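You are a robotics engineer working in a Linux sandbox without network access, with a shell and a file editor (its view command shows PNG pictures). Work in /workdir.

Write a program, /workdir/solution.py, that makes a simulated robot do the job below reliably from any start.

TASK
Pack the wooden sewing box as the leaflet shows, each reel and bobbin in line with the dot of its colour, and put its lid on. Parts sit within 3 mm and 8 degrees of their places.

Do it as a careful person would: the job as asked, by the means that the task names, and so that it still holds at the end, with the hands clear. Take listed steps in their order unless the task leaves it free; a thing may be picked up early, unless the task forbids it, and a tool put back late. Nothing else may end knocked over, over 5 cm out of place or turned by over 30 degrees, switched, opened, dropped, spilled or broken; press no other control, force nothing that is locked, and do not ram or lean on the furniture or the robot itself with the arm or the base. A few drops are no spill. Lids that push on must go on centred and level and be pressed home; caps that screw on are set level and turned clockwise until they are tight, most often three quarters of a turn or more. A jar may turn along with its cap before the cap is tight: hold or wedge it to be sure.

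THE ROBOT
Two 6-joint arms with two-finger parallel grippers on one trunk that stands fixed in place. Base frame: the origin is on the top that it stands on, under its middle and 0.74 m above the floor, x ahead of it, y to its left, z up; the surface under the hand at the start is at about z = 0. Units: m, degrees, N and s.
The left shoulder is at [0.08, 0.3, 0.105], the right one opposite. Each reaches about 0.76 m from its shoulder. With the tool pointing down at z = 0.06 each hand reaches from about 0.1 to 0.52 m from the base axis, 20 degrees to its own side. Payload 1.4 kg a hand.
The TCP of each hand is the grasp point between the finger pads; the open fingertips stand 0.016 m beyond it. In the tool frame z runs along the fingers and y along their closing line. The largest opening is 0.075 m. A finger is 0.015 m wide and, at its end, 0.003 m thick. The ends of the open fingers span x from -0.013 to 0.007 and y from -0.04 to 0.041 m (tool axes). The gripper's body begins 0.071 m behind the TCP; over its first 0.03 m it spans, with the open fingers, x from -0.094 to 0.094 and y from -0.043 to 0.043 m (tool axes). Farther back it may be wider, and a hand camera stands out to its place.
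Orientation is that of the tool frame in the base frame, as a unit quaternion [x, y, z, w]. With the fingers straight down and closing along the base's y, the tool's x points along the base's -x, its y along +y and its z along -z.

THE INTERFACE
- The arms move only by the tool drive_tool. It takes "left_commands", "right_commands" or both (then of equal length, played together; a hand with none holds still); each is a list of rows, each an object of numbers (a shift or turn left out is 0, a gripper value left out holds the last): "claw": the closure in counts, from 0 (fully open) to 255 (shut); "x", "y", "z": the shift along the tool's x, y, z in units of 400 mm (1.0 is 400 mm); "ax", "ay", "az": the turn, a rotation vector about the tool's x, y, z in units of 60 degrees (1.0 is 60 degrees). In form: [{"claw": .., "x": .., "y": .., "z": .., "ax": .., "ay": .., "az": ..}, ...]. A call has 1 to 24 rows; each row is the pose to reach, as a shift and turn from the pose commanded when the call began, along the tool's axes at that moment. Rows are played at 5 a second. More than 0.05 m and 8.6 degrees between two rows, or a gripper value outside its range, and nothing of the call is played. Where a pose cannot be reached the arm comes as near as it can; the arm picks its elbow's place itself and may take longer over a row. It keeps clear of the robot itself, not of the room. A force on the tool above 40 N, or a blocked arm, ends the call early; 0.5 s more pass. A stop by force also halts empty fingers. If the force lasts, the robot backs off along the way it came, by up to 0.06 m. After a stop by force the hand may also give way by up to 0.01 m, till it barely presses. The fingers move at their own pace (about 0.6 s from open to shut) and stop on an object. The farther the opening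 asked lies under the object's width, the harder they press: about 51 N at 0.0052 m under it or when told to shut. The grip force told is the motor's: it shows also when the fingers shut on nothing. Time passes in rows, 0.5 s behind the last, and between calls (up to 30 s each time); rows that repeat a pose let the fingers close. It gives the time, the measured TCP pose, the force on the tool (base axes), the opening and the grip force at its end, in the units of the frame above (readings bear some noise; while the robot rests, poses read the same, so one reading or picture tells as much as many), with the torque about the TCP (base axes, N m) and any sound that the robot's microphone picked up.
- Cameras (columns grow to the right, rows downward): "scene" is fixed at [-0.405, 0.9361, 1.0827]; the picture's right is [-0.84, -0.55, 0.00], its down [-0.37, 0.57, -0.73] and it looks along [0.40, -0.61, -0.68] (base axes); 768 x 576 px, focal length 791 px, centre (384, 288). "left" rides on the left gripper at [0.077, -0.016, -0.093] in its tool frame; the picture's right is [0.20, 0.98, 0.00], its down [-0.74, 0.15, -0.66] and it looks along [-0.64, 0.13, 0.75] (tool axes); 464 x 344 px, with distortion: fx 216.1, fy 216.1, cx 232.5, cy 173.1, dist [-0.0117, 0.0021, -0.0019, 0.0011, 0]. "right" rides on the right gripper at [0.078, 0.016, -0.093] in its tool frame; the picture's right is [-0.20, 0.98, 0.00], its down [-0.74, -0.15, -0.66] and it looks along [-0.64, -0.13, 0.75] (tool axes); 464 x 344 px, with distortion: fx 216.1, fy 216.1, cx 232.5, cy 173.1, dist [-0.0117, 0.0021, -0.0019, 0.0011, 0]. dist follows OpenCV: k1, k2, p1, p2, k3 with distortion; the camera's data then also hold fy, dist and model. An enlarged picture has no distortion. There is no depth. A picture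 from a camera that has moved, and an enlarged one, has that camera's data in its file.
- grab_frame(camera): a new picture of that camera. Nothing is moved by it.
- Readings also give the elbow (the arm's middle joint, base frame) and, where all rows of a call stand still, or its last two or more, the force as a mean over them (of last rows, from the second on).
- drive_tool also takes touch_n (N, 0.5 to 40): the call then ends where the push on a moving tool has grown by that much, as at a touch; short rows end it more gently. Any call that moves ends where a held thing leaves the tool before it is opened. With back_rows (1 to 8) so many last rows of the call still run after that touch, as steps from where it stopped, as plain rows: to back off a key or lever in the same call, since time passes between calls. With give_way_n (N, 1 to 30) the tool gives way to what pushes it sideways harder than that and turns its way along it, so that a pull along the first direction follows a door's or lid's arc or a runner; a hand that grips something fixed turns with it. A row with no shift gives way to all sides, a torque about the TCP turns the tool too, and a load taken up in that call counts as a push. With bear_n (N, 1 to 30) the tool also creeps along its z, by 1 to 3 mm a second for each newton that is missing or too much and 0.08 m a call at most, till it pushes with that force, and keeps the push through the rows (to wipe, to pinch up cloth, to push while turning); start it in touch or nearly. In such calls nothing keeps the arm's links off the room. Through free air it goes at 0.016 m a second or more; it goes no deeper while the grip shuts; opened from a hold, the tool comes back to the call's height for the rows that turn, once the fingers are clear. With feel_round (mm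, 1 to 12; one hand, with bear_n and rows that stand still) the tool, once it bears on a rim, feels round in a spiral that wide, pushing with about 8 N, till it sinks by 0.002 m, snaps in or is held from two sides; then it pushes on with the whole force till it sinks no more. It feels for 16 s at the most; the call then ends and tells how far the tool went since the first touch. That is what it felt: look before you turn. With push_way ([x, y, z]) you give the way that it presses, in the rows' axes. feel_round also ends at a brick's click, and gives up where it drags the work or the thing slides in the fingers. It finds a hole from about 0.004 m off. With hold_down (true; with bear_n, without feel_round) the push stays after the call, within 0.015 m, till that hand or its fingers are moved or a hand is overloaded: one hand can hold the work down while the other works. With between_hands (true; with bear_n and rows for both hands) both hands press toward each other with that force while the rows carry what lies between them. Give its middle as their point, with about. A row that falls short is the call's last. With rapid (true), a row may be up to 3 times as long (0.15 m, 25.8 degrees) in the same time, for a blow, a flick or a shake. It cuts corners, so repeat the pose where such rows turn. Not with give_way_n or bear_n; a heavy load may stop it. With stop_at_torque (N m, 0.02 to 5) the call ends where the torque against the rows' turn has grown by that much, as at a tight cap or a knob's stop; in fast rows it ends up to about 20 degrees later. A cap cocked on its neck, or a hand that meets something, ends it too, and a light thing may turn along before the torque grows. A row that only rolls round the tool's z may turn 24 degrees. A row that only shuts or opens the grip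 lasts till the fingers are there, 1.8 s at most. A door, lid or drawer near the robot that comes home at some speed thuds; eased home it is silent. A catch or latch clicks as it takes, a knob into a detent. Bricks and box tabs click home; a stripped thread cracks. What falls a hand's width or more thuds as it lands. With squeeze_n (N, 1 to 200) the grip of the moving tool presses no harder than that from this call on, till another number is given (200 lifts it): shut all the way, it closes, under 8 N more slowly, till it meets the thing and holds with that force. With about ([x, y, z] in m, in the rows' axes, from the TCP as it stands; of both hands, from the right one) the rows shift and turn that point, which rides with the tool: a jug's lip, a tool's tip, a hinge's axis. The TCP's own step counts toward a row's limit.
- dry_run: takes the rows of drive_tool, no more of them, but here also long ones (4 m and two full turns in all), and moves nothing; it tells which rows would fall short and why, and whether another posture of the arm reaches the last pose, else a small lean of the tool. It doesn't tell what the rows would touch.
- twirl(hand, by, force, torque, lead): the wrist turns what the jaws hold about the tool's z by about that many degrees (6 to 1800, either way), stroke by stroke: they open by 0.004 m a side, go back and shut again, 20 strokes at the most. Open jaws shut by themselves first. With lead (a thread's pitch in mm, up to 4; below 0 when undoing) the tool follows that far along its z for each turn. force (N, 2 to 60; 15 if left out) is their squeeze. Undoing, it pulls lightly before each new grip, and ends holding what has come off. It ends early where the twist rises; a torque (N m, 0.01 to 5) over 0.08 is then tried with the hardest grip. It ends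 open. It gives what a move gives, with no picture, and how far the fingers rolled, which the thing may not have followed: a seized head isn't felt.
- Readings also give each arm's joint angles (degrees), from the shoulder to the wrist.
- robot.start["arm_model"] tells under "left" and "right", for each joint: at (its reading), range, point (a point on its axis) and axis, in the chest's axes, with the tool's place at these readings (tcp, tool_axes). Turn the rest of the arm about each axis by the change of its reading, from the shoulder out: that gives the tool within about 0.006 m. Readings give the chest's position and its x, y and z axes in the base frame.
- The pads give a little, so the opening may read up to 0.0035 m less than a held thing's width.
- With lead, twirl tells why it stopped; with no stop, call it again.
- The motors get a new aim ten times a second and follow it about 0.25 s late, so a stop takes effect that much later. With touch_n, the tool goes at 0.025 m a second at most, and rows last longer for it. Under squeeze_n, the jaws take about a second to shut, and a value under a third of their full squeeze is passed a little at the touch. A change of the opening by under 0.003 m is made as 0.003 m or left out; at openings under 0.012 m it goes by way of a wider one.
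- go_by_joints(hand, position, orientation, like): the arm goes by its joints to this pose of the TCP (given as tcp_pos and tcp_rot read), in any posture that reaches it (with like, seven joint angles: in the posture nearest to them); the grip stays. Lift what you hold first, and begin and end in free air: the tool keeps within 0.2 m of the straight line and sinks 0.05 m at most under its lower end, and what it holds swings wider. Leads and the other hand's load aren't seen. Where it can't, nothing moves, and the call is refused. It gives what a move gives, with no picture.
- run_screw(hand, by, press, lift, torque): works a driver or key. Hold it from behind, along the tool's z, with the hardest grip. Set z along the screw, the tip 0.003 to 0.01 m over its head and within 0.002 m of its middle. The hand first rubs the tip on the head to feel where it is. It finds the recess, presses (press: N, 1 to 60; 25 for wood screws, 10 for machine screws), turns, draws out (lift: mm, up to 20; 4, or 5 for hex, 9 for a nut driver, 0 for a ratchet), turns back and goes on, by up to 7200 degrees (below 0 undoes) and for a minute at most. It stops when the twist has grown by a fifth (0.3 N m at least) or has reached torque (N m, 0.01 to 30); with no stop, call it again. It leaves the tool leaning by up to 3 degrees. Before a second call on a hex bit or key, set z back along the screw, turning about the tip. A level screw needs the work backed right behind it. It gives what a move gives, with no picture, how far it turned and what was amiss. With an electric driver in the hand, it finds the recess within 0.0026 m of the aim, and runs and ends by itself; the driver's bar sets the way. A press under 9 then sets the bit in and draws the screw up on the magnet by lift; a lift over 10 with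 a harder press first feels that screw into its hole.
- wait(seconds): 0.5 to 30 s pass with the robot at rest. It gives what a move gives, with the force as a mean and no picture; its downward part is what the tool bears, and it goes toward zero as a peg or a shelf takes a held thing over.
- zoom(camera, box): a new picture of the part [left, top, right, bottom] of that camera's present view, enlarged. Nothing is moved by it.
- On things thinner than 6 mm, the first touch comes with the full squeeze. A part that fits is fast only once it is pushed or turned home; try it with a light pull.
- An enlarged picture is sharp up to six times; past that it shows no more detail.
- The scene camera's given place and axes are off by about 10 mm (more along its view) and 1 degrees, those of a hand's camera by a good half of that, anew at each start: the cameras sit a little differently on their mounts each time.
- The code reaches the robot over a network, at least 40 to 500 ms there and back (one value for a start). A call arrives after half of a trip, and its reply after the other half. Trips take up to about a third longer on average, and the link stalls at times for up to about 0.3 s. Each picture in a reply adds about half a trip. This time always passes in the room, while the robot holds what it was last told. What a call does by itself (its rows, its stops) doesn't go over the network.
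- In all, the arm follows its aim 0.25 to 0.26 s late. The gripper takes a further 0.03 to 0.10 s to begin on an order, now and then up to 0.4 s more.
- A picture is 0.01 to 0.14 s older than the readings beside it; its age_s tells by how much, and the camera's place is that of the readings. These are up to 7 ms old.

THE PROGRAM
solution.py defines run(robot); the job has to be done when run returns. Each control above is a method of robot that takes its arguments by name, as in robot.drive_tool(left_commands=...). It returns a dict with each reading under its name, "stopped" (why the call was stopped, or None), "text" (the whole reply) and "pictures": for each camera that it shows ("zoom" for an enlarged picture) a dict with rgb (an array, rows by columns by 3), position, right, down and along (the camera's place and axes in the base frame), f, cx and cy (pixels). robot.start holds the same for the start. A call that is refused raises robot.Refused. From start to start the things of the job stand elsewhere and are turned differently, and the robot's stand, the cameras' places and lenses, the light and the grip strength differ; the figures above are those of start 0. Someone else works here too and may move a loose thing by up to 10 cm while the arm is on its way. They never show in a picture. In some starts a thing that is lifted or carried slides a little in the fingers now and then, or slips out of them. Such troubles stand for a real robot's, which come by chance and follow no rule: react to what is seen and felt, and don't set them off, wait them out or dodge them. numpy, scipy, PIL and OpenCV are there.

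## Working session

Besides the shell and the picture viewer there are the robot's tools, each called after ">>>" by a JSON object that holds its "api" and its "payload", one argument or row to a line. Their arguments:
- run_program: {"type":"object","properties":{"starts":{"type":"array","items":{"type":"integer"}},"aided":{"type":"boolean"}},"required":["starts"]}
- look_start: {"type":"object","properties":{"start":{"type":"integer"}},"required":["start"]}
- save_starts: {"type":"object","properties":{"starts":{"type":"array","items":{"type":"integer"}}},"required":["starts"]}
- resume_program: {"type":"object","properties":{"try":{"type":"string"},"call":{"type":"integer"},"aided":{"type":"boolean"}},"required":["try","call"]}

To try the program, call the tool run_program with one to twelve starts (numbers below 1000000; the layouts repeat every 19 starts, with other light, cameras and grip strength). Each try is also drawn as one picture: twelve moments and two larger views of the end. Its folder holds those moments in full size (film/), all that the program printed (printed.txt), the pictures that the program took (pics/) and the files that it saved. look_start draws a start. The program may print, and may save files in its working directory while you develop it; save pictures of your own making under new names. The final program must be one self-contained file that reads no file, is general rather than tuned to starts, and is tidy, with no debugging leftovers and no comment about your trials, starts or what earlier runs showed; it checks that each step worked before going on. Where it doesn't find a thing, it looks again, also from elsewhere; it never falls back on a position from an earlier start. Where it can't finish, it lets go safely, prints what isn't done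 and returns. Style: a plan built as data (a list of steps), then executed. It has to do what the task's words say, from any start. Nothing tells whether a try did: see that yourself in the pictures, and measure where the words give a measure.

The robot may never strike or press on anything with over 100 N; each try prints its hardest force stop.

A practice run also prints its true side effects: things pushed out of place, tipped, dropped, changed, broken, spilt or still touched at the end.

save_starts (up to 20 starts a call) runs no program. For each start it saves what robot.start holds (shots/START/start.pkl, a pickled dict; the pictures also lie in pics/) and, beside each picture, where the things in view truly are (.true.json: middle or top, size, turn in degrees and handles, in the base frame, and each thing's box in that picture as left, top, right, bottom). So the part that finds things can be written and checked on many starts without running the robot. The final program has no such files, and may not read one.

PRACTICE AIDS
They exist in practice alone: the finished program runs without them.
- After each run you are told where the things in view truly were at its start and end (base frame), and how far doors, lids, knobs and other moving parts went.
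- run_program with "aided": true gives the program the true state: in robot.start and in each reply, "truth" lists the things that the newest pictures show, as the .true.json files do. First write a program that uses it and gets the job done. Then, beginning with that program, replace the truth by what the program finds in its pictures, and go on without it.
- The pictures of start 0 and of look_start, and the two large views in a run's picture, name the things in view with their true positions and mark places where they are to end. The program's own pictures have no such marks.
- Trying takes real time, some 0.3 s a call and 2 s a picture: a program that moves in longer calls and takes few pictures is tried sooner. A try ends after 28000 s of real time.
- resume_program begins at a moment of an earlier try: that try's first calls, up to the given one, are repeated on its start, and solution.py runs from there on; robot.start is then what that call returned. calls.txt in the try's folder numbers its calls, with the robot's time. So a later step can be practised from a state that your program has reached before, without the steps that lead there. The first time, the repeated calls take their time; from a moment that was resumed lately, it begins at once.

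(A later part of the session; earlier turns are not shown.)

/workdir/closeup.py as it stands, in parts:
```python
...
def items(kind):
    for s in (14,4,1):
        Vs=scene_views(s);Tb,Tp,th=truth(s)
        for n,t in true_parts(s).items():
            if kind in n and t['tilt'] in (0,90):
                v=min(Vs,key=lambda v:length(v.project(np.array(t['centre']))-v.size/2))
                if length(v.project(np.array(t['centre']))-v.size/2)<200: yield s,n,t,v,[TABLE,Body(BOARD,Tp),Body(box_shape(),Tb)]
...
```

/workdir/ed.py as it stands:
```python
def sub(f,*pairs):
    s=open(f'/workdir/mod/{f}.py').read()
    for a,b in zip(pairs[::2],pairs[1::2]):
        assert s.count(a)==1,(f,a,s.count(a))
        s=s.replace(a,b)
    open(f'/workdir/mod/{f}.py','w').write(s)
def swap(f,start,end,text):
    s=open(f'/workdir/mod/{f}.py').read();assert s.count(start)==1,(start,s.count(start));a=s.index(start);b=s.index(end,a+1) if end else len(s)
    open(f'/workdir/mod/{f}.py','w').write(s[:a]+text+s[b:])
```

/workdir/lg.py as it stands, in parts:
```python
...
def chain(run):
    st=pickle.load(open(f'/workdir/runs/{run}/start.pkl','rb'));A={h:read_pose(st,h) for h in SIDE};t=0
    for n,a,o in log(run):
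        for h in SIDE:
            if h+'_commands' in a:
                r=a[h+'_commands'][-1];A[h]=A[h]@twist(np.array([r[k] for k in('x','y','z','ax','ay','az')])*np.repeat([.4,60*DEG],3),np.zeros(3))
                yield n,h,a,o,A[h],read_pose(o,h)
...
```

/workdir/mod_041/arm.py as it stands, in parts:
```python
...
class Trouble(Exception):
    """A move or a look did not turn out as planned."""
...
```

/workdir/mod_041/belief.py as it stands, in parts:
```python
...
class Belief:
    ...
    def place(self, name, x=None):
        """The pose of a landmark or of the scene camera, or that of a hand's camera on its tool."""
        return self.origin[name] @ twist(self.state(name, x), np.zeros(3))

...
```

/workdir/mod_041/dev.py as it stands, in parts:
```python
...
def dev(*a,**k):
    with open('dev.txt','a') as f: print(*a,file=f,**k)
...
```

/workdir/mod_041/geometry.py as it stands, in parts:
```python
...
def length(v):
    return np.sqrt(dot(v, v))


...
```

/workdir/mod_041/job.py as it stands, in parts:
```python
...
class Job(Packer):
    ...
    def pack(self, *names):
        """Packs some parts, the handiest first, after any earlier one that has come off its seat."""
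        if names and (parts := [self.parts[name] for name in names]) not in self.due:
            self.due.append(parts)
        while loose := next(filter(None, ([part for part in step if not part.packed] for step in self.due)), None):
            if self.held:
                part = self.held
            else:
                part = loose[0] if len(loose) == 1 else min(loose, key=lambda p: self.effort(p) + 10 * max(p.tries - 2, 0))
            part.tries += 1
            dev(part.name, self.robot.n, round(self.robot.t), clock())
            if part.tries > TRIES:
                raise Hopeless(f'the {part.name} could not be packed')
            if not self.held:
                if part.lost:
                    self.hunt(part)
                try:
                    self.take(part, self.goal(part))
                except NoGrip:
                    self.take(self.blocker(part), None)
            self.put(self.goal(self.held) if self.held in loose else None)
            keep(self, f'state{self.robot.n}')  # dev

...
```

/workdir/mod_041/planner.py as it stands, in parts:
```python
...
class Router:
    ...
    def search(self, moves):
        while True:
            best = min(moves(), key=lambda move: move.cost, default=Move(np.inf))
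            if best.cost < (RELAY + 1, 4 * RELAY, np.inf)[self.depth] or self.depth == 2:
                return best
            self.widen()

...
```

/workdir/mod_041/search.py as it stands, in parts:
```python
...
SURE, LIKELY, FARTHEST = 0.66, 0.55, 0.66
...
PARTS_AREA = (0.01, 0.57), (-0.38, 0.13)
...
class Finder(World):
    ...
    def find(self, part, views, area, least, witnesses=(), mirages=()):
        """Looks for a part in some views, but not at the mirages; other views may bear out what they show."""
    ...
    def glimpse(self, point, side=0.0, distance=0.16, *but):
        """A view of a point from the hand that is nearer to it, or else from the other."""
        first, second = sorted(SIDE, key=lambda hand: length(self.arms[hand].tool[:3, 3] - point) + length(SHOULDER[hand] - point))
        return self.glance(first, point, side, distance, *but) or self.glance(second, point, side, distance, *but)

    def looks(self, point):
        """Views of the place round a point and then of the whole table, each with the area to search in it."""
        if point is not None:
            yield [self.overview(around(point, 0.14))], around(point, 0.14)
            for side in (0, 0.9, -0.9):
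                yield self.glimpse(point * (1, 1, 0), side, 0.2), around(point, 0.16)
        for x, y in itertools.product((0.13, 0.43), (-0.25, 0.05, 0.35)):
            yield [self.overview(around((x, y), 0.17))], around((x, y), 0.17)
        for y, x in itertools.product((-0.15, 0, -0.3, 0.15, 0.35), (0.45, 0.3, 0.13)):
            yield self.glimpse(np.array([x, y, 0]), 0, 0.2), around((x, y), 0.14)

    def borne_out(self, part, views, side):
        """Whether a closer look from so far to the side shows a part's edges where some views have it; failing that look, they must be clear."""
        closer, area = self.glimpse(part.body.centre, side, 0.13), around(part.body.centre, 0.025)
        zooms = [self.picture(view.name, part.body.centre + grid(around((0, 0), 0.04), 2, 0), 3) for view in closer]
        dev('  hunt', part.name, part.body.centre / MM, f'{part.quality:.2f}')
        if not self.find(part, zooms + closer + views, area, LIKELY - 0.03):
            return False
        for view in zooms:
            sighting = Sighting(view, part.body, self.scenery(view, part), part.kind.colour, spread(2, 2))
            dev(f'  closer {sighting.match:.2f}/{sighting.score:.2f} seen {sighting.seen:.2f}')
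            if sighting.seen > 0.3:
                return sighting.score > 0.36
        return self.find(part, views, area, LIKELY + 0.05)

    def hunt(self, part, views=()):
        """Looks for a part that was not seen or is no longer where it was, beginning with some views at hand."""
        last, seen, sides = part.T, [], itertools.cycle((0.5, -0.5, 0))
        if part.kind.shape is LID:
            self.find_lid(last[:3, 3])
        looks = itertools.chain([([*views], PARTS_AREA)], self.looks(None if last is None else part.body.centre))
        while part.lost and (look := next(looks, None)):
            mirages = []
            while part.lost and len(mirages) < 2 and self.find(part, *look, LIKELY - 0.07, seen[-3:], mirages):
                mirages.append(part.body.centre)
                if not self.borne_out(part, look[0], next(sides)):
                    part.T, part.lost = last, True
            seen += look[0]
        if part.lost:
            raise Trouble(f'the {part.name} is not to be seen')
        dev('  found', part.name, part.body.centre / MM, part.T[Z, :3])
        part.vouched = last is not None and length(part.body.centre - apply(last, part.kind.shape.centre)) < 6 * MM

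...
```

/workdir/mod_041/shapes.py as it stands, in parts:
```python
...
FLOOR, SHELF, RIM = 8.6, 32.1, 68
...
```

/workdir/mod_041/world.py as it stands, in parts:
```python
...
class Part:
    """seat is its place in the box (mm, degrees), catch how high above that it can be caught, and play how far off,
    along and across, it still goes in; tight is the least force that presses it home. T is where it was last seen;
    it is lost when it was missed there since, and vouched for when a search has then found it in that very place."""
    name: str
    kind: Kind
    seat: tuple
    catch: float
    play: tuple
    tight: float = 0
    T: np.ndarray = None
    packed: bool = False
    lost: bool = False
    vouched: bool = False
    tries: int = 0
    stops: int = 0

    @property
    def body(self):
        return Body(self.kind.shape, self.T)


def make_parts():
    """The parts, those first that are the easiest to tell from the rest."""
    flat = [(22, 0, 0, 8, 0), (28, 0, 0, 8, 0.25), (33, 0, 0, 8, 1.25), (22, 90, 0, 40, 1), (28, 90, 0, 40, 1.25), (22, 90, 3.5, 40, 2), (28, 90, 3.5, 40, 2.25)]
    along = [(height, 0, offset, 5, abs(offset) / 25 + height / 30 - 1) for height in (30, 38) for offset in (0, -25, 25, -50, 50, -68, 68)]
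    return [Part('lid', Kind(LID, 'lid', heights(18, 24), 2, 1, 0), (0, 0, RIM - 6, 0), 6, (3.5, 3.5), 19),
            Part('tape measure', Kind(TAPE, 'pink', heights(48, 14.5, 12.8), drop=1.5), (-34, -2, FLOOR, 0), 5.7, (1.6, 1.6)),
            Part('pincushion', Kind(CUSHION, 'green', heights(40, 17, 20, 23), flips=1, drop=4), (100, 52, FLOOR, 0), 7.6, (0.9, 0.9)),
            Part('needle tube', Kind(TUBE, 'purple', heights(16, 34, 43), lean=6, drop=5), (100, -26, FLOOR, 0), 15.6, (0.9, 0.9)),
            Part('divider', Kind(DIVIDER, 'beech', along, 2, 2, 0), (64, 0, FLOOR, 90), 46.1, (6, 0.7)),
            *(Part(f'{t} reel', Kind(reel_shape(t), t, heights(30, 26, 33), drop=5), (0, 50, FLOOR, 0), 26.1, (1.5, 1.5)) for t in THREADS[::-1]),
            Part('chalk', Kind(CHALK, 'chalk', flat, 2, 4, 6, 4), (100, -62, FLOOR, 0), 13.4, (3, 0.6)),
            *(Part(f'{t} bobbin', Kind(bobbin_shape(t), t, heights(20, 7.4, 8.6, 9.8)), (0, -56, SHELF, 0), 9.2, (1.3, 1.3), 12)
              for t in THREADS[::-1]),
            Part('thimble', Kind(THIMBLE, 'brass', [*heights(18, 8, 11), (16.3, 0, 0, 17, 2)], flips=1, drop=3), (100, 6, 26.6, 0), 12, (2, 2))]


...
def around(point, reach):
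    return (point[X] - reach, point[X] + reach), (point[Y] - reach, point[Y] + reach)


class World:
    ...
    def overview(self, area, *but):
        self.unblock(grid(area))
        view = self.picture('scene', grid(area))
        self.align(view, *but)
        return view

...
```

```bash
cd /workdir && cat mod/skills.py
```

```text
from search import *

# ---------------------------------------------------------------- taking and placing

SQUEEZE, HOPS, HOVER, LEAN = 45, 14, 3 * MM, 9 * DEG
JUST_GRIPPED, AT_REST, SLID = spread((1.5, 0.6, 1.5), 0.8), spread((0.8, 0.4, 0.8), (0.5, 1.3, 0.5)), spread((3.5, 0.6, 3.5), (1.5, 7, 1.5))
EDGEWISE, FLATWISE = spread((0.2, 0.6, 0.2), (0.8, 0.1, 1)), spread((4, 0.1, 4), (0.1, 6, 0.1))


def about_centre(cov, tool, centre):
    """The covariance of a twist, given about the pinch in the tool's axes, about another point in the outer axes."""
    A = block_diag(tool[:3, :3], tool[:3, :3])
    A[:3, 3:] = np.cross(tool[:3, :3].T, centre - apply(tool, PINCH)).T
    return A @ cov @ A.T


class Hunch:
    """Where a seat may truly be, as shifts and a turn from where it is seen, after the places where the part did not go in.
    It is least sure along the line of sight."""

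    def __init__(self, part, ray):
        self.half, self.play = part.kind.shape.hi[1::-1] * (not part.kind.round), np.array(part.play) * MM
        steps = np.array(list(itertools.product(range(-9, 10), range(-9, 10), range(-4, 5) if self.half.any() else [0])))
        self.spots, self.odds = steps * (0.5 * MM, 0.5 * MM, 0.3 * DEG), 1 + dot(steps ** 2, 1 / np.array([12, 12, 6]))
        self.odds = (self.odds - (steps[:, :2] @ unit(ray)[:2]) ** 2 / 13) ** -4

    def enters(self, spot):
        off = np.abs(spot[..., None, :] - self.spots)
        return 0.5 - 0.5 * np.tanh((off[..., :2] + off[..., 2:] * self.half - self.play).max(-1) / (0.5 * MM))

    def best(self):
        spots = self.spots[np.argsort(-self.odds)[:150]]
        return spots[(self.enters(spots) @ self.odds).argmax()]

    def rule_out(self, spot):
        self.odds *= 1 - 0.8 * self.enters(spot)


class Packer(Finder):
    """Takes parts and sets them down under the hands' cameras. perch is the hand that works low down and the height above it;
    first_grip is how the held part sat in the fingers when it was lifted or last slid."""

    perch, first_grip, width = None, None, 0.0

    def router(self, part, goal, *without):
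        spare = [shift(z=6 * MM) @ self.props['lid board'].T] if part.kind.shape is LID else []
        return Router(self.belief, self.terrain(part, *without), part.kind, goal, part.T, spare)

    def approach(self, move):
        """Brings the tool to where it can come straight down, over the box to above its rim; tells whether it could."""
        if not np.isfinite(move.cost):
            raise NoGrip('no grip fits')
        lifts = np.linspace(move.lift, max(move.lift, move.final * ((RIM + 6) * MM - move.T[Z, 3])), 5)
        reached = joint_room(self.belief.joints(move.hand, shift(z=lifts) @ move.tool)) > 1.5 * DEG
        self.perch, above, opening = None, shift(z=max(lifts[reached], default=move.lift)) @ move.tool, None if self.held else self.gape(move)
        self.park(*set(SIDE) - {move.hand})
        try:
            self.travel(move.hand, self.belief.joints(move.hand, above), opening, [self.belief.joints(move.hand, move.tool)])
        except NoWay:
            dev('  no way')
            self.belief.shunned[move.hand].append((self.belief.joints(move.hand, move.tool), 20))
            return False
        self.arms[move.hand].home_in(above, opening)
        self.perch = move.hand, move.tool[Z, 3] + move.lift
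        return True

    def withdraw(self):
        if self.perch:
            hand, height = self.perch
            self.arms[hand].rise(max(height - self.arms[hand].tool[Z, 3], MM), bool(self.held))
            self.perch = None

    def gape(self, move):
        """How wide the fingers may open above a part, to be out of the camera's way."""
        terrain, tool = self.terrain(), shift(z=move.lift - 4 * MM) @ move.tool
        return max(w for w in (WIDE, 0.055, 0.04, move.opening) if w == move.opening or terrain.clearance(carry(tool, hand_balls(w))) > 5 * MM)

    def close_up(self, camera, body):
        return self.picture(camera, body.centre + 1.5 * (body.corners - body.centre), 4.5)

    def sight(self, view, part, near, far, T=None):
        """Where a view shows a part: near its place or near T, unless it fits clearly better farther off; and whether it does."""
        others, body = self.scenery(view, part), part.body
        near = Sighting(view, body if T is None else Body(body.shape, T), others, part.kind.colour, near)
        far = Sighting(view, body, others, part.kind.colour, far)
        dev('   ', *(f'{s.match:.2f}/{s.score:.2f}' for s in (near, far)), f'seen {near.seen:.2f}', end='')
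        return (far, True) if far.score + 0.5 * far.match > near.score + 0.5 * near.match + 0.1 else (near, False)

    # ------------------------------------------------------------ taking

    def study(self, part, hand):
        """Looks at a part from close by, and tells how far above its ground it seems to be."""
        view = self.picture(hand)
        self.align(view)
        self.review(view, part)
        view, shape = self.close_up(hand, part.body), part.kind.shape
        far = spread((5, 5, 4), (0.6, 0.6, 2)) if shape is LID else spread((4, 4, 1.5), 4)
        sighting, _ = self.sight(view, part, spread((1.5, 1.5, 1), 1), far)
        T, tilt = sighting.T, np.arccos(min(abs(sighting.T[Z, Z]), 1))
        dev(' study', (T - part.T)[:3, 3] / MM, f'tilt {tilt / DEG:.1f}', true_off(self, view, part, T))
        dump(self, view, part, part.T, 'study')  # dev
        if sighting.match + sighting.score < (1.25 if shape is LID else 0.9) or min(sighting.score, sighting.seen) < 0.2:
            if part.vouched:
                return 0.0
            part.lost = True
            raise Trouble(f'the {part.name} is not seen where it was')
        centre, level = apply(T, shape.centre), min(tilt, 90 * DEG - tilt) < 5 * DEG
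        if tilt < 5 * DEG or part.kind.round:
            heading, pitch = T[:2, X if tilt < 5 * DEG else Z], np.arccos(np.clip(T[Z, Z], -1, 1))
            pitch = np.round(pitch / (90 * DEG)) * 90 * DEG if level else pitch
            T = shift(*centre) @ turn(Z, np.arctan2(*heading[::-1])) @ turn(Y, pitch) @ shift(*-shape.centre)
        above = apply(T, shape.points)[:, Z].min() - self.ground(centre, part)
        above *= level and abs(above) < 4 * MM
        part.T = shift(z=-above) @ T
        return above

    def take(self, part, goal):
        move = self.router(part, goal).take(part.T)
        for _ in range(6):
            if not self.approach(move):
                move = self.router(part, goal).take(part.T)
                continue
            above = self.study(part, move.hand)
            last, move = move, self.router(part, goal).take(part.T, nearness=2.0)
            dev('  take', move.hand, f'cost {move.cost:.1f} room {move.room / MM:.1f} above {above / MM:.1f}')
            if move.hand == last.hand and alike(move.tool, last.tool, 8 * MM, 10 * DEG):
                break
        else:
            raise Trouble(f'no grip on the {part.name}')
        arm, tool, part.vouched = self.arms[move.hand], shift(z=above) @ move.tool, False
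        arm.home_in(shift(z=move.lift - 4 * MM) @ tool, move.opening)
        self.perch = move.hand, tool[Z, 3] + move.lift
        lag = arm.descend(tool)
        dev('  down', (arm.tool - tool)[:3, 3] / MM, arm.sag / DEG)
        if lag < 3.5 * MM:
            before = arm.tool  # dev
            arm.grip(0, squeeze_n=SQUEEZE)
            if arm.opening > move.width + 4 * MM and part.kind.shape in HOLDERS:
                dev('  higher')
                arm.grip(arm.opening + 4 * MM)
                arm.glide(shift(z=4 * MM) @ move.tool)
                arm.grip(0)
            grip = inv(arm.tool) @ shift(z=above) @ part.T
            dev('  grip', f'{arm.opening / MM:.1f}', move.width / MM, (inv(before) @ arm.tool)[:3, 3] / MM)
            if -4.5 * MM < arm.opening - move.width < 1.5 * MM:
                self.held, self.holder, self.width = part, move.hand, move.width
                self.grip = self.first_grip = shift(y=-apply(grip, part.kind.shape.centre)[Y]) @ grip
                self.withdraw()
                return self.check_load(JUST_GRIPPED)
            arm.grip(move.opening)
        self.belief.shunned[move.hand].append((arm.q, 3))
        part.lost = True
        raise Trouble(f'the fingers missed the {part.name}')

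    def check_load(self, doubt=AT_REST, slip=SLID):
        """Measures how the held part sits in the fingers; it may have slid."""
        part, centre = self.held, apply(self.load(), self.held.kind.shape.centre)
        view = self.close_up(self.holder, Body(part.kind.shape, self.load()))
        tool = self.arms[self.holder].tool
        sighting, slid = self.sight(view, part, about_centre(doubt, tool, centre), about_centre(slip, tool, centre), tool @ self.first_grip)
        dump(self, view, part, part.T, 'load')  # dev
        d = untwist(inv(tool) @ sighting.T @ inv(self.first_grip), apply(inv(tool), part.body.centre))  # dev
        if sighting.quality > 0.42:
            self.grip = inv(tool) @ sighting.T
            if slid or doubt is JUST_GRIPPED:
                self.first_grip = self.grip
        dev(' load' + ' SLID' * slid, d[:3] / MM, d[3:] / DEG, true_off(self, view, part, self.load()))

    # ------------------------------------------------------------ placing

    def put(self, goal):
        """Brings the held part to its seat at goal, or to a stop on the way."""
        part, arm, router = self.held, self.arms[self.holder], self.router(self.held, goal)
        move = router.put(arm.hand, self.grip, self.width, part.stops)
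        for _ in range(6):
            dev('  put', f'cost {move.cost:.1f} room {move.room / MM:.1f}', move.final, move.T[:3, 3] / MM if move.hand else '')
            if not self.approach(move):
                move = router.put(arm.hand, self.grip, self.width, part.stops)
                continue
            if move.final:
                self.watch()
            else:
                self.check_load()
            last, move = move, router.put(arm.hand, self.grip, self.width, part.stops, nearness=2.0)
            if move.final == last.final and alike(move.tool, last.tool, 8 * MM, 10 * DEG):
                break
        else:
            raise Trouble(f'no way to set the {part.name} down')
        if move.final:
            self.insert(move)
        else:
            arm.glide(shift(z=4 * MM) @ move.tool)
            lag = arm.glide(shift(z=-3 * MM) @ move.tool, 2 * MM)
            dev('  stop', lag / MM)
        arm.ease()
        arm.grip(move.opening)
        self.held, part.packed, part.T, part.stops = None, move.final, move.T, 0 if move.final else part.stops + 1
        self.withdraw()
        if move.final:
            arm.grip(self.gape(move))
            view = self.picture(arm.hand)
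            self.align(view)
            self.inspect(part, [view])

    def spot_box(self, view, mm):
        """How well a view shows the box, which may have shifted by so much."""
        self.belief.loosen('box', spread((mm, mm, 0), (0, 0, mm / 3.5)))
        score = self.align(view).get('box', 0)
        dev(f'    box {score:.2f}' + '!' * (mm > 1), end='')
        return score

    def watch(self):
        """Looks at the held part and at the box under it, which only the lid hides."""
        if self.held.kind.shape is not LID:
            view = self.picture(self.holder)
            if self.spot_box(view, 0.7) < 0.45 and self.spot_box(view, 6) < 0.55:
                dump(self, view, self.held, self.held.T, 'nobox')  # dev
                self.belief.shunned[self.holder].append((self.arms[self.holder].q, 2))
                raise Trouble('the box is not seen where it was')
        if self.held.kind.shape is DIVIDER and self.look_across():
            self.check_load(EDGEWISE, EDGEWISE)
        else:
            self.check_load()

    def look_across(self):
        """Measures from the other hand how a flat part, which its own hand sees edge-on, sits in the fingers; tells whether it showed."""
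        part, (other,), box = self.held, set(SIDE) - {self.holder}, self.landmark('box')
        self.face(other, apply(self.load(), DIVIDER.centre), self.load()[:3, Y])
        view = self.picture(other, np.vstack([box.corners, part.body.corners + (0, 0, 0.03)]))
        aligned, others, tool = self.align(view).get('box', 0) > 0.45, self.scenery(view, part), self.arms[self.holder].tool
        fit = Fit(view, [part.body], others, part.body.centre, about_centre(FLATWISE, tool, part.body.centre))
        dump(self, view, part, fit.motion @ part.T, 'across')  # dev
        d = untwist(inv(tool) @ fit.motion @ tool, PINCH)  # dev
        dev(f'\n  across {aligned} {fit.score:.2f} {fit.count}', d[:3] / MM, d[3:] / DEG, self.arms[other].q / DEG)
        if shown := aligned and fit.score > 0.5 and fit.count > 40:
            self.grip = self.first_grip = inv(tool) @ fit.motion @ part.T
        return shown

    def over(self, move, height, spot=(0, 0, 0), lean=None):
        """The tool's pose that holds the part so high over its seat, shifted and turned by spot, and leaning over one end of its foot."""
        grip, goal, lean = self.grip, self.goal(self.held), move.lean if lean is None else lean
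        end = np.sign(lean) * self.held.kind.shape.hi[X]
        there = shift(*spot[:2], height) @ turn(Z, spot[2]) @ shift(end - lean / LEAN * 3 * MM) @ turn(Y, lean) @ shift(-end)
        return goal @ there @ inv(goal) @ self.held.kind.nearest(goal, move.tool @ grip) @ inv(grip)

    def off_seat(self, move):
        """How far the held part is shifted and turned from its seat, and how high above it the highest corner of its foot is."""
        goal, kind = self.goal(self.held), self.held.kind
        T = inv(goal) @ self.arms[self.holder].tool @ inv(self.over(move, 0)) @ goal
        corners = kind.shape.corners * (1, 1, 0) * 0.9 * (not kind.round)
        return np.r_[T[:2, 3], np.arctan2(T[Y, X], T[X, X])], apply(T, corners)[:, Z].max()

    def insert(self, move):
        """Lowers the held part softly; while it is held up, looks where it has landed, hops to the likeliest place and tries there."""
        part, shape, arm, catch = self.held, self.held.kind.shape, self.arms[self.holder], self.held.catch * MM
        if shape is DIVIDER:
            self.duck_in(move)
        move.lean = lean = self.leaning(move) if shape is CHALK else 0.0
        knack = self.tip_in if lean else {DIVIDER: self.rub_in, LID: self.tuck_in}.get(shape, self.lower)
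        arm.home_in(self.over(move, catch + HOVER))
        self.watch()
        hunch, drift = Hunch(part, (part.body.centre - self.belief.camera(arm.hand)[:3, 3]) @ self.goal(part)[:3, :3]), np.zeros(3)
        for _ in range(3 if shape is LID else HOPS):
            spot, move.lean = hunch.best(), lean
            aim = spot - drift
            for _ in range(3):
                arm.home_in(self.over(move, catch + HOVER, aim))
                off = np.abs(self.off_seat(move)[0] - aim)
                dev('  hover', spot / (MM, MM, DEG), (self.off_seat(move)[0] - aim) / (MM, MM, DEG), f'{(self.off_seat(move)[1] - catch) / MM:.1f}')
                if (off[:2] + off[2] * hunch.half < np.maximum(0.75 * hunch.play, 0.6 * MM)).all():
                    break
            if knack(move, aim):
                return
            felt = self.off_seat(move)  # dev
            self.watch()
            landed, height = self.off_seat(move)
            dev('  BLOCKED', landed / (MM, MM, DEG), f'rest {(catch - height) / MM:.1f} felt', felt[0] / (MM, MM, DEG), f'{(catch - felt[1]) / MM:.1f}')
            if (part.tight or height < catch - 5 * MM) and self.press_home(move):
                return
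            hunch.rule_out(landed)
            drift += 0.3 * np.clip(landed - spot, *np.outer((-1, 1), (1.5 * MM, 1.5 * MM, 0.5 * DEG)))
            arm.rise(max(catch - height, 0) + 2 * HOVER, True)
        if shape not in (DIVIDER, LID):
            self.belief.shunned[arm.hand].append((arm.q, 4))
        raise Trouble(f'the {part.name} does not go in')

    def leaning(self, move):
        """Toward which end there is room for the chalk to lean on its way in."""
        terrain, low = self.terrain(), self.held.catch * MM - 8 * MM
        tools = np.array([[self.over(move, low, (x * lean / LEAN * MM, 0, 0), lean) for x in (0, 4)] for lean in (LEAN, -LEAN)])
        cost = strain(self.belief, terrain, self.holder, tools, self.width, 0, 12 * MM, self.held.body.corners)[0].max(1)
        dev('  lean', cost)
        return (LEAN, -LEAN)[cost.argmin()] * np.isfinite(cost.min())

    def tip_in(self, move, spot):
        """Dips the low end of a leaning part into its slot, draws it up to the slot's end and rights it; tells whether it got home."""
        arm, catch, lean = self.arms[self.holder], self.held.catch * MM, move.lean
        arm.glide(self.over(move, catch - 6.5 * MM, spot), 2.5 * MM)
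        dev('  dip', self.off_seat(move)[0] / (MM, MM, DEG), f'{(catch - self.off_seat(move)[1]) / MM:.1f}', arm.force)
        if self.off_seat(move)[1] > catch - 3.6 * MM:
            return False
        way = [(2, 1), (4, 1), (6, 1), (7, 1), *((3 + 4 * share, share) for share in (1, 0.85, 0.65, 0.45, 0.25, 0.1, 0))]
        spot, move.lean = self.off_seat(move)[0] * (0, 1, 1), 0.0
        arm.sweep(self.belief.joints(arm.hand, np.array([self.over(move, catch - 6.5 * MM, spot + (x * lean / LEAN * MM, 0, 0), share * lean)
                                                          for x, share in way])))
        dev('  righted', self.off_seat(move)[0] / (MM, MM, DEG), f'{(catch - self.off_seat(move)[1]) / MM:.1f}', arm.force)
        return self.lower(move, self.off_seat(move)[0])

    def duck_in(self, move):
        """Takes the divider past the box's rim turned aside, where it has room at both ends."""
        arm, low = self.arms[self.holder], self.held.catch * MM + 2 * HOVER
        spot = max([(0, 0, 21 * DEG), (0, 0, -21 * DEG)], key=lambda s: joint_room(self.belief.joints(arm.hand, self.over(move, low, s))))
        arm.home_in(self.over(move, (RIM - FLOOR) * MM + 2 * HOVER, spot))
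        if arm.descend(self.over(move, low, spot), 3 * MM) > 3.5 * MM:
            raise Trouble('the divider is caught on the rim')
        arm.glide(self.over(move, low))

    def rub_in(self, move, spot):
        """Lowers the divider; if it lands on its guides, rubs it to and fro so that its ends drop into their slots."""
        arm, across = self.arms[self.holder], self.goal(self.held)[:3, Y]
        if self.lower(move, spot):
            return True
        landed, sway = arm.tool, 0
        for end in (7, -7, 11, -11, 0):
            way, sway = np.linspace(sway, end, abs(end - sway) // 2 + 1)[1:, None] * across - (0, 0, 4), end
            arm.sweep(self.belief.joints(arm.hand, shift(*way.T * MM) @ landed))
            dev('  rub', end, self.off_seat(move)[0] / (MM, MM, DEG), f'{(landed - arm.tool)[Z, 3] / MM:.1f} {self.off_seat(move)[1] / MM:.1f}', arm.force)
        return self.lower(move, self.off_seat(move)[0])

    def tuck_in(self, move, spot):
        """Dips one corner of the lid into the box, draws it up to the box's corner and levels it; tells whether it got home."""
        arm, goal, level = self.arms[self.holder], self.goal(self.held), self.over(move, 0, spot)

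        def tipped(aside, height, share=1.0):
            return goal @ shift(aside * MM, aside * MM, height * MM) @ turn(X, 2 * DEG * share) @ turn(Y, -1.3 * DEG * share) @ inv(goal) @ level

        arm.home_in(tipped(4.5, 16))
        arm.descend(tipped(4.5, 5), 4 * MM)
        dev('  dip', self.off_seat(move)[0] / (MM, MM, DEG), f'{(arm.tool - level)[Z, 3] / MM:.1f}', arm.force)
        way = [*((aside, 4.5) for aside in (2.5, 0.5, -1.5, -3.5, -5.5, -7, -7)), (-7, 3, 0.7), (-6.5, 1.5, 0.4), (-6, 0, 0.15), (-5, -1, 0), (-3, -1, 0)]
        arm.sweep(self.belief.joints(arm.hand, np.array([tipped(*step) for step in way])))
        dev('  levelled', self.off_seat(move)[0] / (MM, MM, DEG), f'{(arm.tool - level)[Z, 3] / MM:.1f} {self.off_seat(move)[1] / MM:.1f}', arm.force)
        self.belief.loosen('box', spread((2, 2, 0), (0, 0, 0.5)))
        return self.lower(move, self.off_seat(move)[0])

    def lower(self, move, spot):
        """Lowers the held part in short steps; tells whether it got home."""
        part, arm, catch = self.held, self.arms[self.holder], self.held.catch * MM
        floor, extra = min(move.drop, part.kind.drop) - 2 * MM, 2.5 * MM
        height = max(min(catch, self.off_seat(move)[1]) - 5 * MM, floor)
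        while True:
            lag = arm.glide(self.over(move, height, spot), 2.5 * MM if height > catch - 8 * MM else 4 * MM)
            reached = self.off_seat(move)[1]
            dev('  in', f'{height / MM:.1f} lag {lag / MM:.1f}', self.off_seat(move)[0] / (MM, MM, DEG), f'{reached / MM:.1f}', arm.force)
            if lag < 2.5 * MM and height > floor:
                height = height - 9 * MM if height > floor + 12 * MM else floor
            elif extra and floor + 3.5 * MM < reached < catch - 0.8 * MM and not part.tight:
                height, extra = height - extra, 0
            else:
                break
        return self.press_home(move)

    def press_home(self, move):
        """Presses the held part home, once it is in; tells whether it got there."""
        part, arm, catch = self.held, self.arms[self.holder], self.held.catch * MM
        floor = min(move.drop, part.kind.drop) - 2 * MM
        if self.off_seat(move)[1] > catch - (1 if part.tight else 2.5) * MM:
            return False
        for force in (12, 19, 26) if part.tight else (5,):
            if force <= part.tight or floor + 3.5 * MM < self.off_seat(move)[1] < catch - 2 * MM:
                spot, height = self.off_seat(move)
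                arm.press(self.over(move, max(floor + 2 * MM, height - 7 * MM), spot), self.goal(part)[:3, 3], force)
                dev('  after', f'{self.off_seat(move)[1] / MM:.1f}')
        return self.off_seat(move)[1] < max(min(0.6 * catch, (13 if part.kind.round else 6) * MM), min(catch - 2.5 * MM, floor + 5 * MM))

    # ------------------------------------------------------------ checking

    def verdict(self, part, camera):
        """Whether a camera shows a packed part on its seat (1), off it (-1) or too little of it (0), and where it does show it."""
        self.things()
        view = self.close_up(camera, part.body)
        dump(self, view, part, part.T, 'seat')  # dev
        sighting, _ = self.sight(view, part, spread((0.5, 0.5, 0.7), 1), spread((1.5, 1.5, 3.5), (5, 5, 2)))
        off, tilt = apply(sighting.T, part.kind.shape.centre) - part.body.centre, angle_between(sighting.T[:3, Z], part.T[:3, Z])
        most_off, most_tilt = (np.array([12, 12, 3.5]) * MM, 0.9 * DEG) if part.kind.shape is LID else (2.8 * MM, 7 * DEG)
        dev(' seat', part.name, off / MM, f'tilt {tilt / DEG:.1f}', true_off(self, view, part, part.T))
        seated = sighting.match + sighting.score > 0.8 and length(off / most_off) < 1 and tilt < most_tilt
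        return (sighting.seen > 0.3) * (1 if seated else -1), sighting.T

    def inspect(self, part, views=()):
        """Looks whether a part is on its seat, from one side after another until most views agree; if not, it counts as loose again."""
        votes, more = 0, (view for side in (0.8, -0.8, 0.3, -0.3) for view in self.glimpse(part.body.centre, side, 0.13))
        for view in itertools.chain(views, more):
            vote, T = self.verdict(part, view.name)
            votes += vote
            if vote < 0:
                shown = T
            if votes > 0 or votes < -1:
                break
        if votes < 0:
            part.packed, part.T = False, shown
            raise Trouble(f'the {part.name} is not on its seat')
```

```bash
cd /workdir && export OMP_NUM_THREADS=1 && python - <<'E'
from ed import *
sub('world','''it is lost when it was missed there since, and vouched for when a search has then found it in that very place."""''',
'''it is lost when it was missed there since, vouched for when a search has then found it in that very place,
    and elusive when its edges are faint or a search for it has been in vain."""''',
'''    vouched: bool = False
''','''    vouched: bool = False
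    elusive: bool = False
    missed_at: tuple = ()
''',
'''(100, 52, FLOOR, 0), 7.6, (0.9, 0.9)),''','''(100, 52, FLOOR, 0), 7.6, (0.9, 0.9), elusive=True),''')
sub('search','''        for x, y in itertools.product((0.13, 0.43), (-0.25, 0.05, 0.35)):
            yield [self.overview(around((x, y), 0.17))], around((x, y), 0.17)
        for y, x in itertools.product((-0.15, 0, -0.3, 0.15, 0.35), (0.45, 0.3, 0.13)):
            yield self.glimpse(np.array([x, y, 0]), 0, 0.2), around((x, y), 0.14)
''','''        for from_afar, from_close in (((-0.02, -0.3), (-0.15, 0, -0.3)), ((0.3,), (0.15, 0.35))):
            for x, y in itertools.product((0.13, 0.43), from_afar):
                yield [self.overview(around((x, y), 0.17))], around((x, y), 0.17)
            for x, y in itertools.product((0.47, 0.3, 0.13), from_close):
                yield self.glimpse(np.array([x, y, 0]), 0, 0.2), around((x, y), 0.14)
''',
'''failing that look, they must be clear."""
        closer, area = self.glimpse(part.body.centre, side, 0.13), around(part.body.centre, 0.025)
''','''failing that look, they must be clear.
        More is asked at places where the part has been missed."""
        closer, area = self.glimpse(part.body.centre, side, 0.13), around(part.body.centre, 0.025)
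        misses = sum(length(part.body.centre - place) < 0.03 for place in part.missed_at)
''',
'''                return sighting.score > 0.36
        return self.find(part, views, area, LIKELY + 0.05)''','''                return sighting.score > (0.3 if part.elusive else 0.48) + 0.06 * max(misses, 1)
        return self.find(part, views, area, LIKELY + 0.02 + 0.03 * max(misses, 1))''',
'''        looks = itertools.chain([([*views], PARTS_AREA)], self.looks(None if last is None else part.body.centre))
''','''        elif last is not None:
            part.missed_at += part.body.centre,
        looks = itertools.chain([([*views], PARTS_AREA)], self.looks(None if last is None else part.body.centre))
''',
'''        if part.lost:
            raise Trouble(f'the {part.name} is not to be seen')''','''        if part.lost:
            part.elusive, part.missed_at = True, ()
            raise Trouble(f'the {part.name} is not to be seen')''')
E
for r in 3010 3007 3001 3006 3012; do echo == $r; cat runs/041_start$r/printed.txt; done; grep -n "TROUBLE" runs/041_start3010/dev.txt; grep -n "^yellow reel" runs/041_start3010/dev.txt
```

```text
== 3010
put the reels on their pegs: no way to set the yellow reel down
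put the reels on their pegs: no way to set the yellow reel down
The sewing box is packed and its lid is on.
== 3007
put the reels on their pegs: the blue reel is not seen where it was
put the reels on their pegs: the right arm was stopped: stopped in row 7 (right hand): the held thing left the tool; the commanded pose is now the measured one
put the bobbins on their pins: the left arm fell short
put in the pincushion, the thimble and the chalk: the chalk is not on its seat
The sewing box is packed and its lid is on.
== 3001
put the reels on their pegs: the fingers missed the red reel
put the bobbins on their pins: the white bobbin is not seen where it was
The sewing box is packed and its lid is on.
== 3006
put the reels on their pegs: the white reel is not seen where it was
The sewing box is packed and its lid is on.
== 3012
The sewing box is packed and its lid is on.
102:TROUBLE no way to set the yellow reel down 208
117:TROUBLE no way to set the yellow reel down 235
84:yellow reel 169 275 393
104:yellow reel 211 355 472
119:yellow reel 238 406 535
129:yellow reel 259 447 590
```

```bash
cd /workdir && cat > seats.py <<'E'
import sys,re,glob,numpy as np
for pat in sys.argv[1:]:
  for d in sorted(glob.glob('runs/'+pat)):
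    last={}
    for l in open(d+'/dev.txt'):
        m=re.search(r'seat (.*?) \[.*TRUE \[(.*?)\] t(-?\d+)',l)
        if m: last[m[1]]=(np.array(m[2].split(),float),int(m[3]))
    bad={k:(v[0].tolist(),v[1]) for k,v in last.items() if np.linalg.norm(v[0][:2])>2.3 or abs(v[0][2])>2.3 or v[1]>4}
    print(d[5:],len(last),bad)
E
python seats.py '041*' '039*'; cat mod/dev.py
```

```text
041_start3001 16 {}
041_start3002 17 {}
041_start3003 15 {'needle tube': ([0.3, 0.2, -0.6], 180)}
041_start3004 15 {}
041_start3005 15 {}
041_start3006 15 {}
041_start3007 15 {'red reel': ([1.0, 1.0, -0.6], 180), 'white reel': ([1.1, -0.0, -0.6], 180)}
041_start3008 15 {'yellow reel': ([0.2, 0.4, -0.6], 180)}
041_start3009 15 {}
041_start3010 15 {}
041_start3011 9 {}
041_start3012 15 {'thimble': ([-0.5, -2.4, -0.6], 0)}
039_start2014 15 {}
039_start2018 15 {}
039_start2021 15 {}
039_start2022 15 {}
039_start2023 15 {}
039_start2024 15 {}
039_start2025 15 {}
039_start2026 13 {}
039_start2028 15 {'red reel': ([0.6, 0.2, -0.6], 180)}
039_start2030 15 {'yellow reel': ([0.4, 0.3, -0.6], 180)}
039_start2031 15 {}
039_start2032 15 {}
from shapes import *
import time,pickle,copy,os
np.set_printoptions(precision=1,suppress=True,linewidth=200)
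T0=time.time();RESUME=None
def clock(): return round(time.time()-T0)
def dev(*a,**k):
    with open('dev.txt','a') as f: print(*a,file=f,**k)
def keep(w,name):
    d=dict(x=w.belief.__dict__,arms={h:{k:v for k,v in a.__dict__.items() if k not in('robot','belief')} for h,a in w.arms.items()},
           parts={n:(p.T,p.packed,p.lost,p.tries) for n,p in w.parts.items()},held=w.held and w.held.name,props={k:b.T for k,b in w.props.items()},
           lens={k:(v.f,v.c) for k,v in w.lens.items()},
           **{k:getattr(w,k) for k in ('gain','wall','dots','surveyed','holder','width','perch','grip','first_grip')})
    pickle.dump(d,open(f'{name}.pkl','wb'))
def restore(w,path):
    d=pickle.load(open(path,'rb'));w.belief.__dict__.update(d['x'])
    for h,a in d['arms'].items(): w.arms[h].__dict__.update(a)
    for n,v in d['parts'].items(): p=w.parts[n];p.T,p.packed,p.lost,p.tries=v;p.tries=0
    for k in ('gain','wall','dots','surveyed','holder','width','perch','grip','first_grip'): setattr(w,k,d[k])
    for k,(f,c) in d['lens'].items(): w.lens[k].f,w.lens[k].c=f,c
    w.held=d['held'] and w.parts[d['held']];w.landmarks=dict(box=box_shape(w.threads()),board=BOARD);w.props={k:Body(LEAFLET if k=='leaflet' else LID_BOARD,T) for k,T in d['props'].items()}
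def resume(job,left):
    if RESUME:
        run,n,*more=RESUME
        restore(job,f'/workdir/runs/{run}/state{n}.pkl');job.robot.n=n
        if more:
            import sys;sys.path.insert(0,'/workdir');import lg
            job.robot.n=more[0];job.held=job.perch=None
            for k,h,a,o,A,M in lg.chain(run):
                if k<=more[0]: job.arms[h].aim=inverse(h,A);job.arms[h].note(o)
            for name in more[1:]: job.parts[name].lost=True
        return left[3:]
    return [s for s in left if not s.parts or not ONLY or any(k in p for k in ONLY for p in s.parts)]
BIAS=np.zeros(3)
ONLY=()
class Counted:
    """numbers the calls like calls.txt"""
    def __init__(s,r,n=0):
        s.r,s.n,s.start,s.Refused,s.t,s.truth=r,n,r.start,r.Refused,0,None
        if RESUME: s.start=pickle.load(open(f'/workdir/runs/{RESUME[0]}/start.pkl','rb'))
        pickle.dump(dict(s.start),open('start.pkl','wb'))
    def __getattr__(s,k):
        def f(**a):
            s.n+=1;o=getattr(s.r,k)(**a);s.t=o.get('time',s.t)
            if k in('drive_tool','wait'):
                with open('log.pkl','ab') as fl: pickle.dump((s.n,a,{x:y for x,y in o.items() if x not in('pictures','truth')}),fl)
            if k in('zoom','grab_frame'):
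                s.truth=o.get('truth')
                for t in s.truth or ():
                    if 'sewing box' in t['name'] and 'lid' not in t['name']: s.box=t
            return o
        return f
def true_off(w,view,part,T):
    """true minus believed centre, relative to the box"""
    b=w.robot.__dict__.get('box');ts=[t for t in view.truth or () if part.name.split()[-1] in t['name']]
    if not b or not ts: return ''
    B=w.belief.place('box');Bt=shift(*b['centre'][:2])@turn(Z,np.arctan2(B[1,0],B[0,0]) if abs((np.arctan2(B[1,0],B[0,0])/DEG-b['yaw']+90)%180-90)<1.2 else b['yaw']*DEG)
    c=apply(Bt@inv(B)@T,part.kind.shape.centre);t=min(ts,key=lambda t:length(c-t['centre']))
    return f"TRUE {(t['centre']-c)/MM} t{t['tilt']}"
def dump(w,view,part,T,tag):
    v={k:x for k,x in view.__dict__.items() if k not in('hsv','maps')};v['rgb']=cv2.imencode('.png',np.clip(np.round(view.rgb),0,255).astype(np.uint8))[1];v['hidden']=cv2.imencode('.png',view.hidden)[1]
    w.things();st=dict(parts={n:p.T for n,p in w.parts.items() if p.T is not None},box=w.belief.place('box'),board=w.belief.place('board'),leaflet=w.props['leaflet'].T,threads=w.threads())
    pickle.dump((v,part.name,T,st),open(f'd{w.robot.n:04d}_{tag}_{part.name.replace(" ","_")}.pkl','wb'))
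```

```bash
cd /workdir && sed -n 84,135p runs/041_start3010/dev.txt | cut -c1-150; grep -n "TUBE\b" mod/shapes.py; ls runs/041_start3003/*tube*
```

```text
yellow reel 169 275 393
    0.99/0.78 0.99/0.79 seen 1.00 study [ 0.5 -0.2  0.5] tilt 89.7 TRUE [ 0.8 -0.4  0.1] t90
  take right cost 7.7 room 13.0 above -0.1
  down [-0.2 -0.2 -0.7] [-0.   0.1 -0.4  0.3  0.1  0.1]
  grip 28.3 30.0 [0.4 0.9 1. ]
    0.94/0.79 0.94/0.79 seen 0.98 load [ 1.1 -0.3  1.3] [-0.2  0.4 -0.4] TRUE [2.  0.2 0.8] t90
  put cost 6.6 room 13.5 False [ 130. -140.    0.]
    0.87/0.79 0.87/0.79 seen 0.98 load [-0.  -0.1  0.1] [0.1 0.3 0.1] TRUE [7.2 0.1 0.1] t13
  put cost 6.5 room 20.5 False [130. 100.   0.]
    0.67/0.80 0.67/0.79 seen 0.98 load [ 0. -0.  0.] [0.  0.2 0. ] TRUE [ 4.3 -4.1 -0.8] t13
  put cost 6.7 room 13.5 False [ 130. -140.    0.]
    0.93/0.79 0.93/0.79 seen 0.98 load [-0.  -0.1  0.1] [0.1 0.3 0.1] TRUE [ 7.2 -0.1  0.3] t13
  put cost 6.5 room 20.5 False [130. 100.   0.]
    0.76/0.79 0.76/0.79 seen 0.98 load [ 0. -0.  0.] [0.1 0.2 0.1] TRUE [ 4.3 -4.5 -0.4] t13
  put cost 6.7 room 13.5 False [ 130. -140.    0.]
    0.93/0.79 0.93/0.79 seen 0.98 load [-0.  -0.1  0.1] [0.1 0.3 0.1] TRUE [ 6.8 -0.3 -0.4] t13
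  put cost 6.5 room 20.5 False [130. 100.   0.]
    0.76/0.80 0.76/0.79 seen 0.98 load [ 0. -0. -0.] [0.1 0.2 0.1] TRUE [ 4.2 -4.  -0.9] t13
TROUBLE no way to set the yellow reel down 208
  landmark 0.89
yellow reel 211 355 472
  put cost 6.8 room 13.5 False [ 130. -140.    0.]
    0.92/0.78 0.92/0.78 seen 0.98 load [-0.  -0.1  0.1] [0.1 0.3 0.1] TRUE [7.6 0.3 0.1] t13
  put cost 6.6 room 20.5 False [130. 100.   0.]
    0.77/0.78 0.77/0.78 seen 0.98 load [-0. -0.  0.] [0.1 0.2 0.1] TRUE [ 4.5 -3.3 -0.4] t13
  put cost 6.8 room 19.0 False [ 130. -140.    0.]
    0.88/0.78 0.88/0.79 seen 0.98 load [-0.1 -0.1  0.1] [0.1 0.3 0.2] TRUE [ 7.7  0.1 -0.2] t12
  put cost 6.6 room 20.5 False [130. 100.   0.]
    0.71/0.79 0.71/0.80 seen 0.98 load [-0. -0.  0.] [0.1 0.2 0.1] TRUE [ 4.8 -4.1 -0.6] t13
  put cost 6.8 room 19.0 False [ 130. -140.    0.]
    0.92/0.79 0.92/0.79 seen 0.98 load [-0.1 -0.1  0.1] [0.1 0.3 0.2] TRUE [ 6.9  0.2 -0.2] t12
  put cost 6.6 room 20.5 False [130. 100.   0.]
    0.75/0.78 0.75/0.78 seen 0.98 load [-0.  -0.1  0. ] [0.1 0.2 0.2] TRUE [ 3.9 -3.8 -0.5] t13
TROUBLE no way to set the yellow reel down 235
  landmark 0.89
yellow reel 238 406 535
  put cost 6.8 room 28.7 False [ 130. -140.    0.]
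    0.92/0.80 0.92/0.80 seen 0.98 load [-0.1 -0.1  0.1] [0.1 0.3 0.2] TRUE [ 7.2  0.3 -0.2] t12
  put cost 6.6 room 20.5 False [130. 100.   0.]
    0.76/0.78 0.76/0.78 seen 0.98 load [-0.1 -0.1  0. ] [0.1 0.2 0.2] TRUE [ 4.1 -3.8 -0.6] t13
  put cost 6.8 room 19.0 False [ 130. -140.    0.]
    0.92/0.79 0.92/0.78 seen 0.98 load [-0.1 -0.1  0.1] [0.1 0.3 0.2] TRUE [ 7.3  0.2 -0.2] t13
  put cost 6.6 room 20.5 False [130. 100.   0.]
    0.77/0.79 0.77/0.78 seen 0.98 load [-0.1 -0.1  0. ] [0.1 0.2 0.2] TRUE [ 4.4 -3.4 -0.4] t13
  stop 11.124688108790657
yellow reel 259 447 590
    0.37/0.14 0.96/0.73 seen 1.00 study [ 9.5 -6.2  1.4] tilt 0.1 TRUE [ 2.2 -0.7 -1.4] t0
  take left cost 0.8 room 20.1 above 1.4
    0.97/0.72 0.98/0.70 seen 1.00 study [ 0.2 -0.2  1.8] tilt 0.2 TRUE [ 2.  -0.5 -1.8] t0
  take left cost 0.6 room 20.1 above 1.8
  down [0.7 0.3 0.4] [-0.1 -0.2 -0.2  0.2  0.1 -0.1]
  grip 28.8 30.0 [0.4 0.1 0.8]
226:TUBE = lathe((0, 1, 7, 7.9, 0, 'purple'), (1, 24, 7.9, 7.9, 0, 'purple'), (24, 28, 7.9, 7.9, 0, 'steel'), (28, 51, 7.9, 7.9, 0, 'purple'),
runs/041_start3003/d0532_study_needle_tube.pkl
runs/041_start3003/d0540_load_needle_tube.pkl
runs/041_start3003/d0544_load_needle_tube.pkl
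runs/041_start3003/d0558_study_needle_tube.pkl
runs/041_start3003/d0564_load_needle_tube.pkl
runs/041_start3003/d0572_load_needle_tube.pkl
runs/041_start3003/d0575_load_needle_tube.pkl
runs/041_start3003/d0585_seat_needle_tube.pkl
runs/041_start3003/d0653_seat_needle_tube.pkl
runs/041_start3003/d0672_seat_needle_tube.pkl
```

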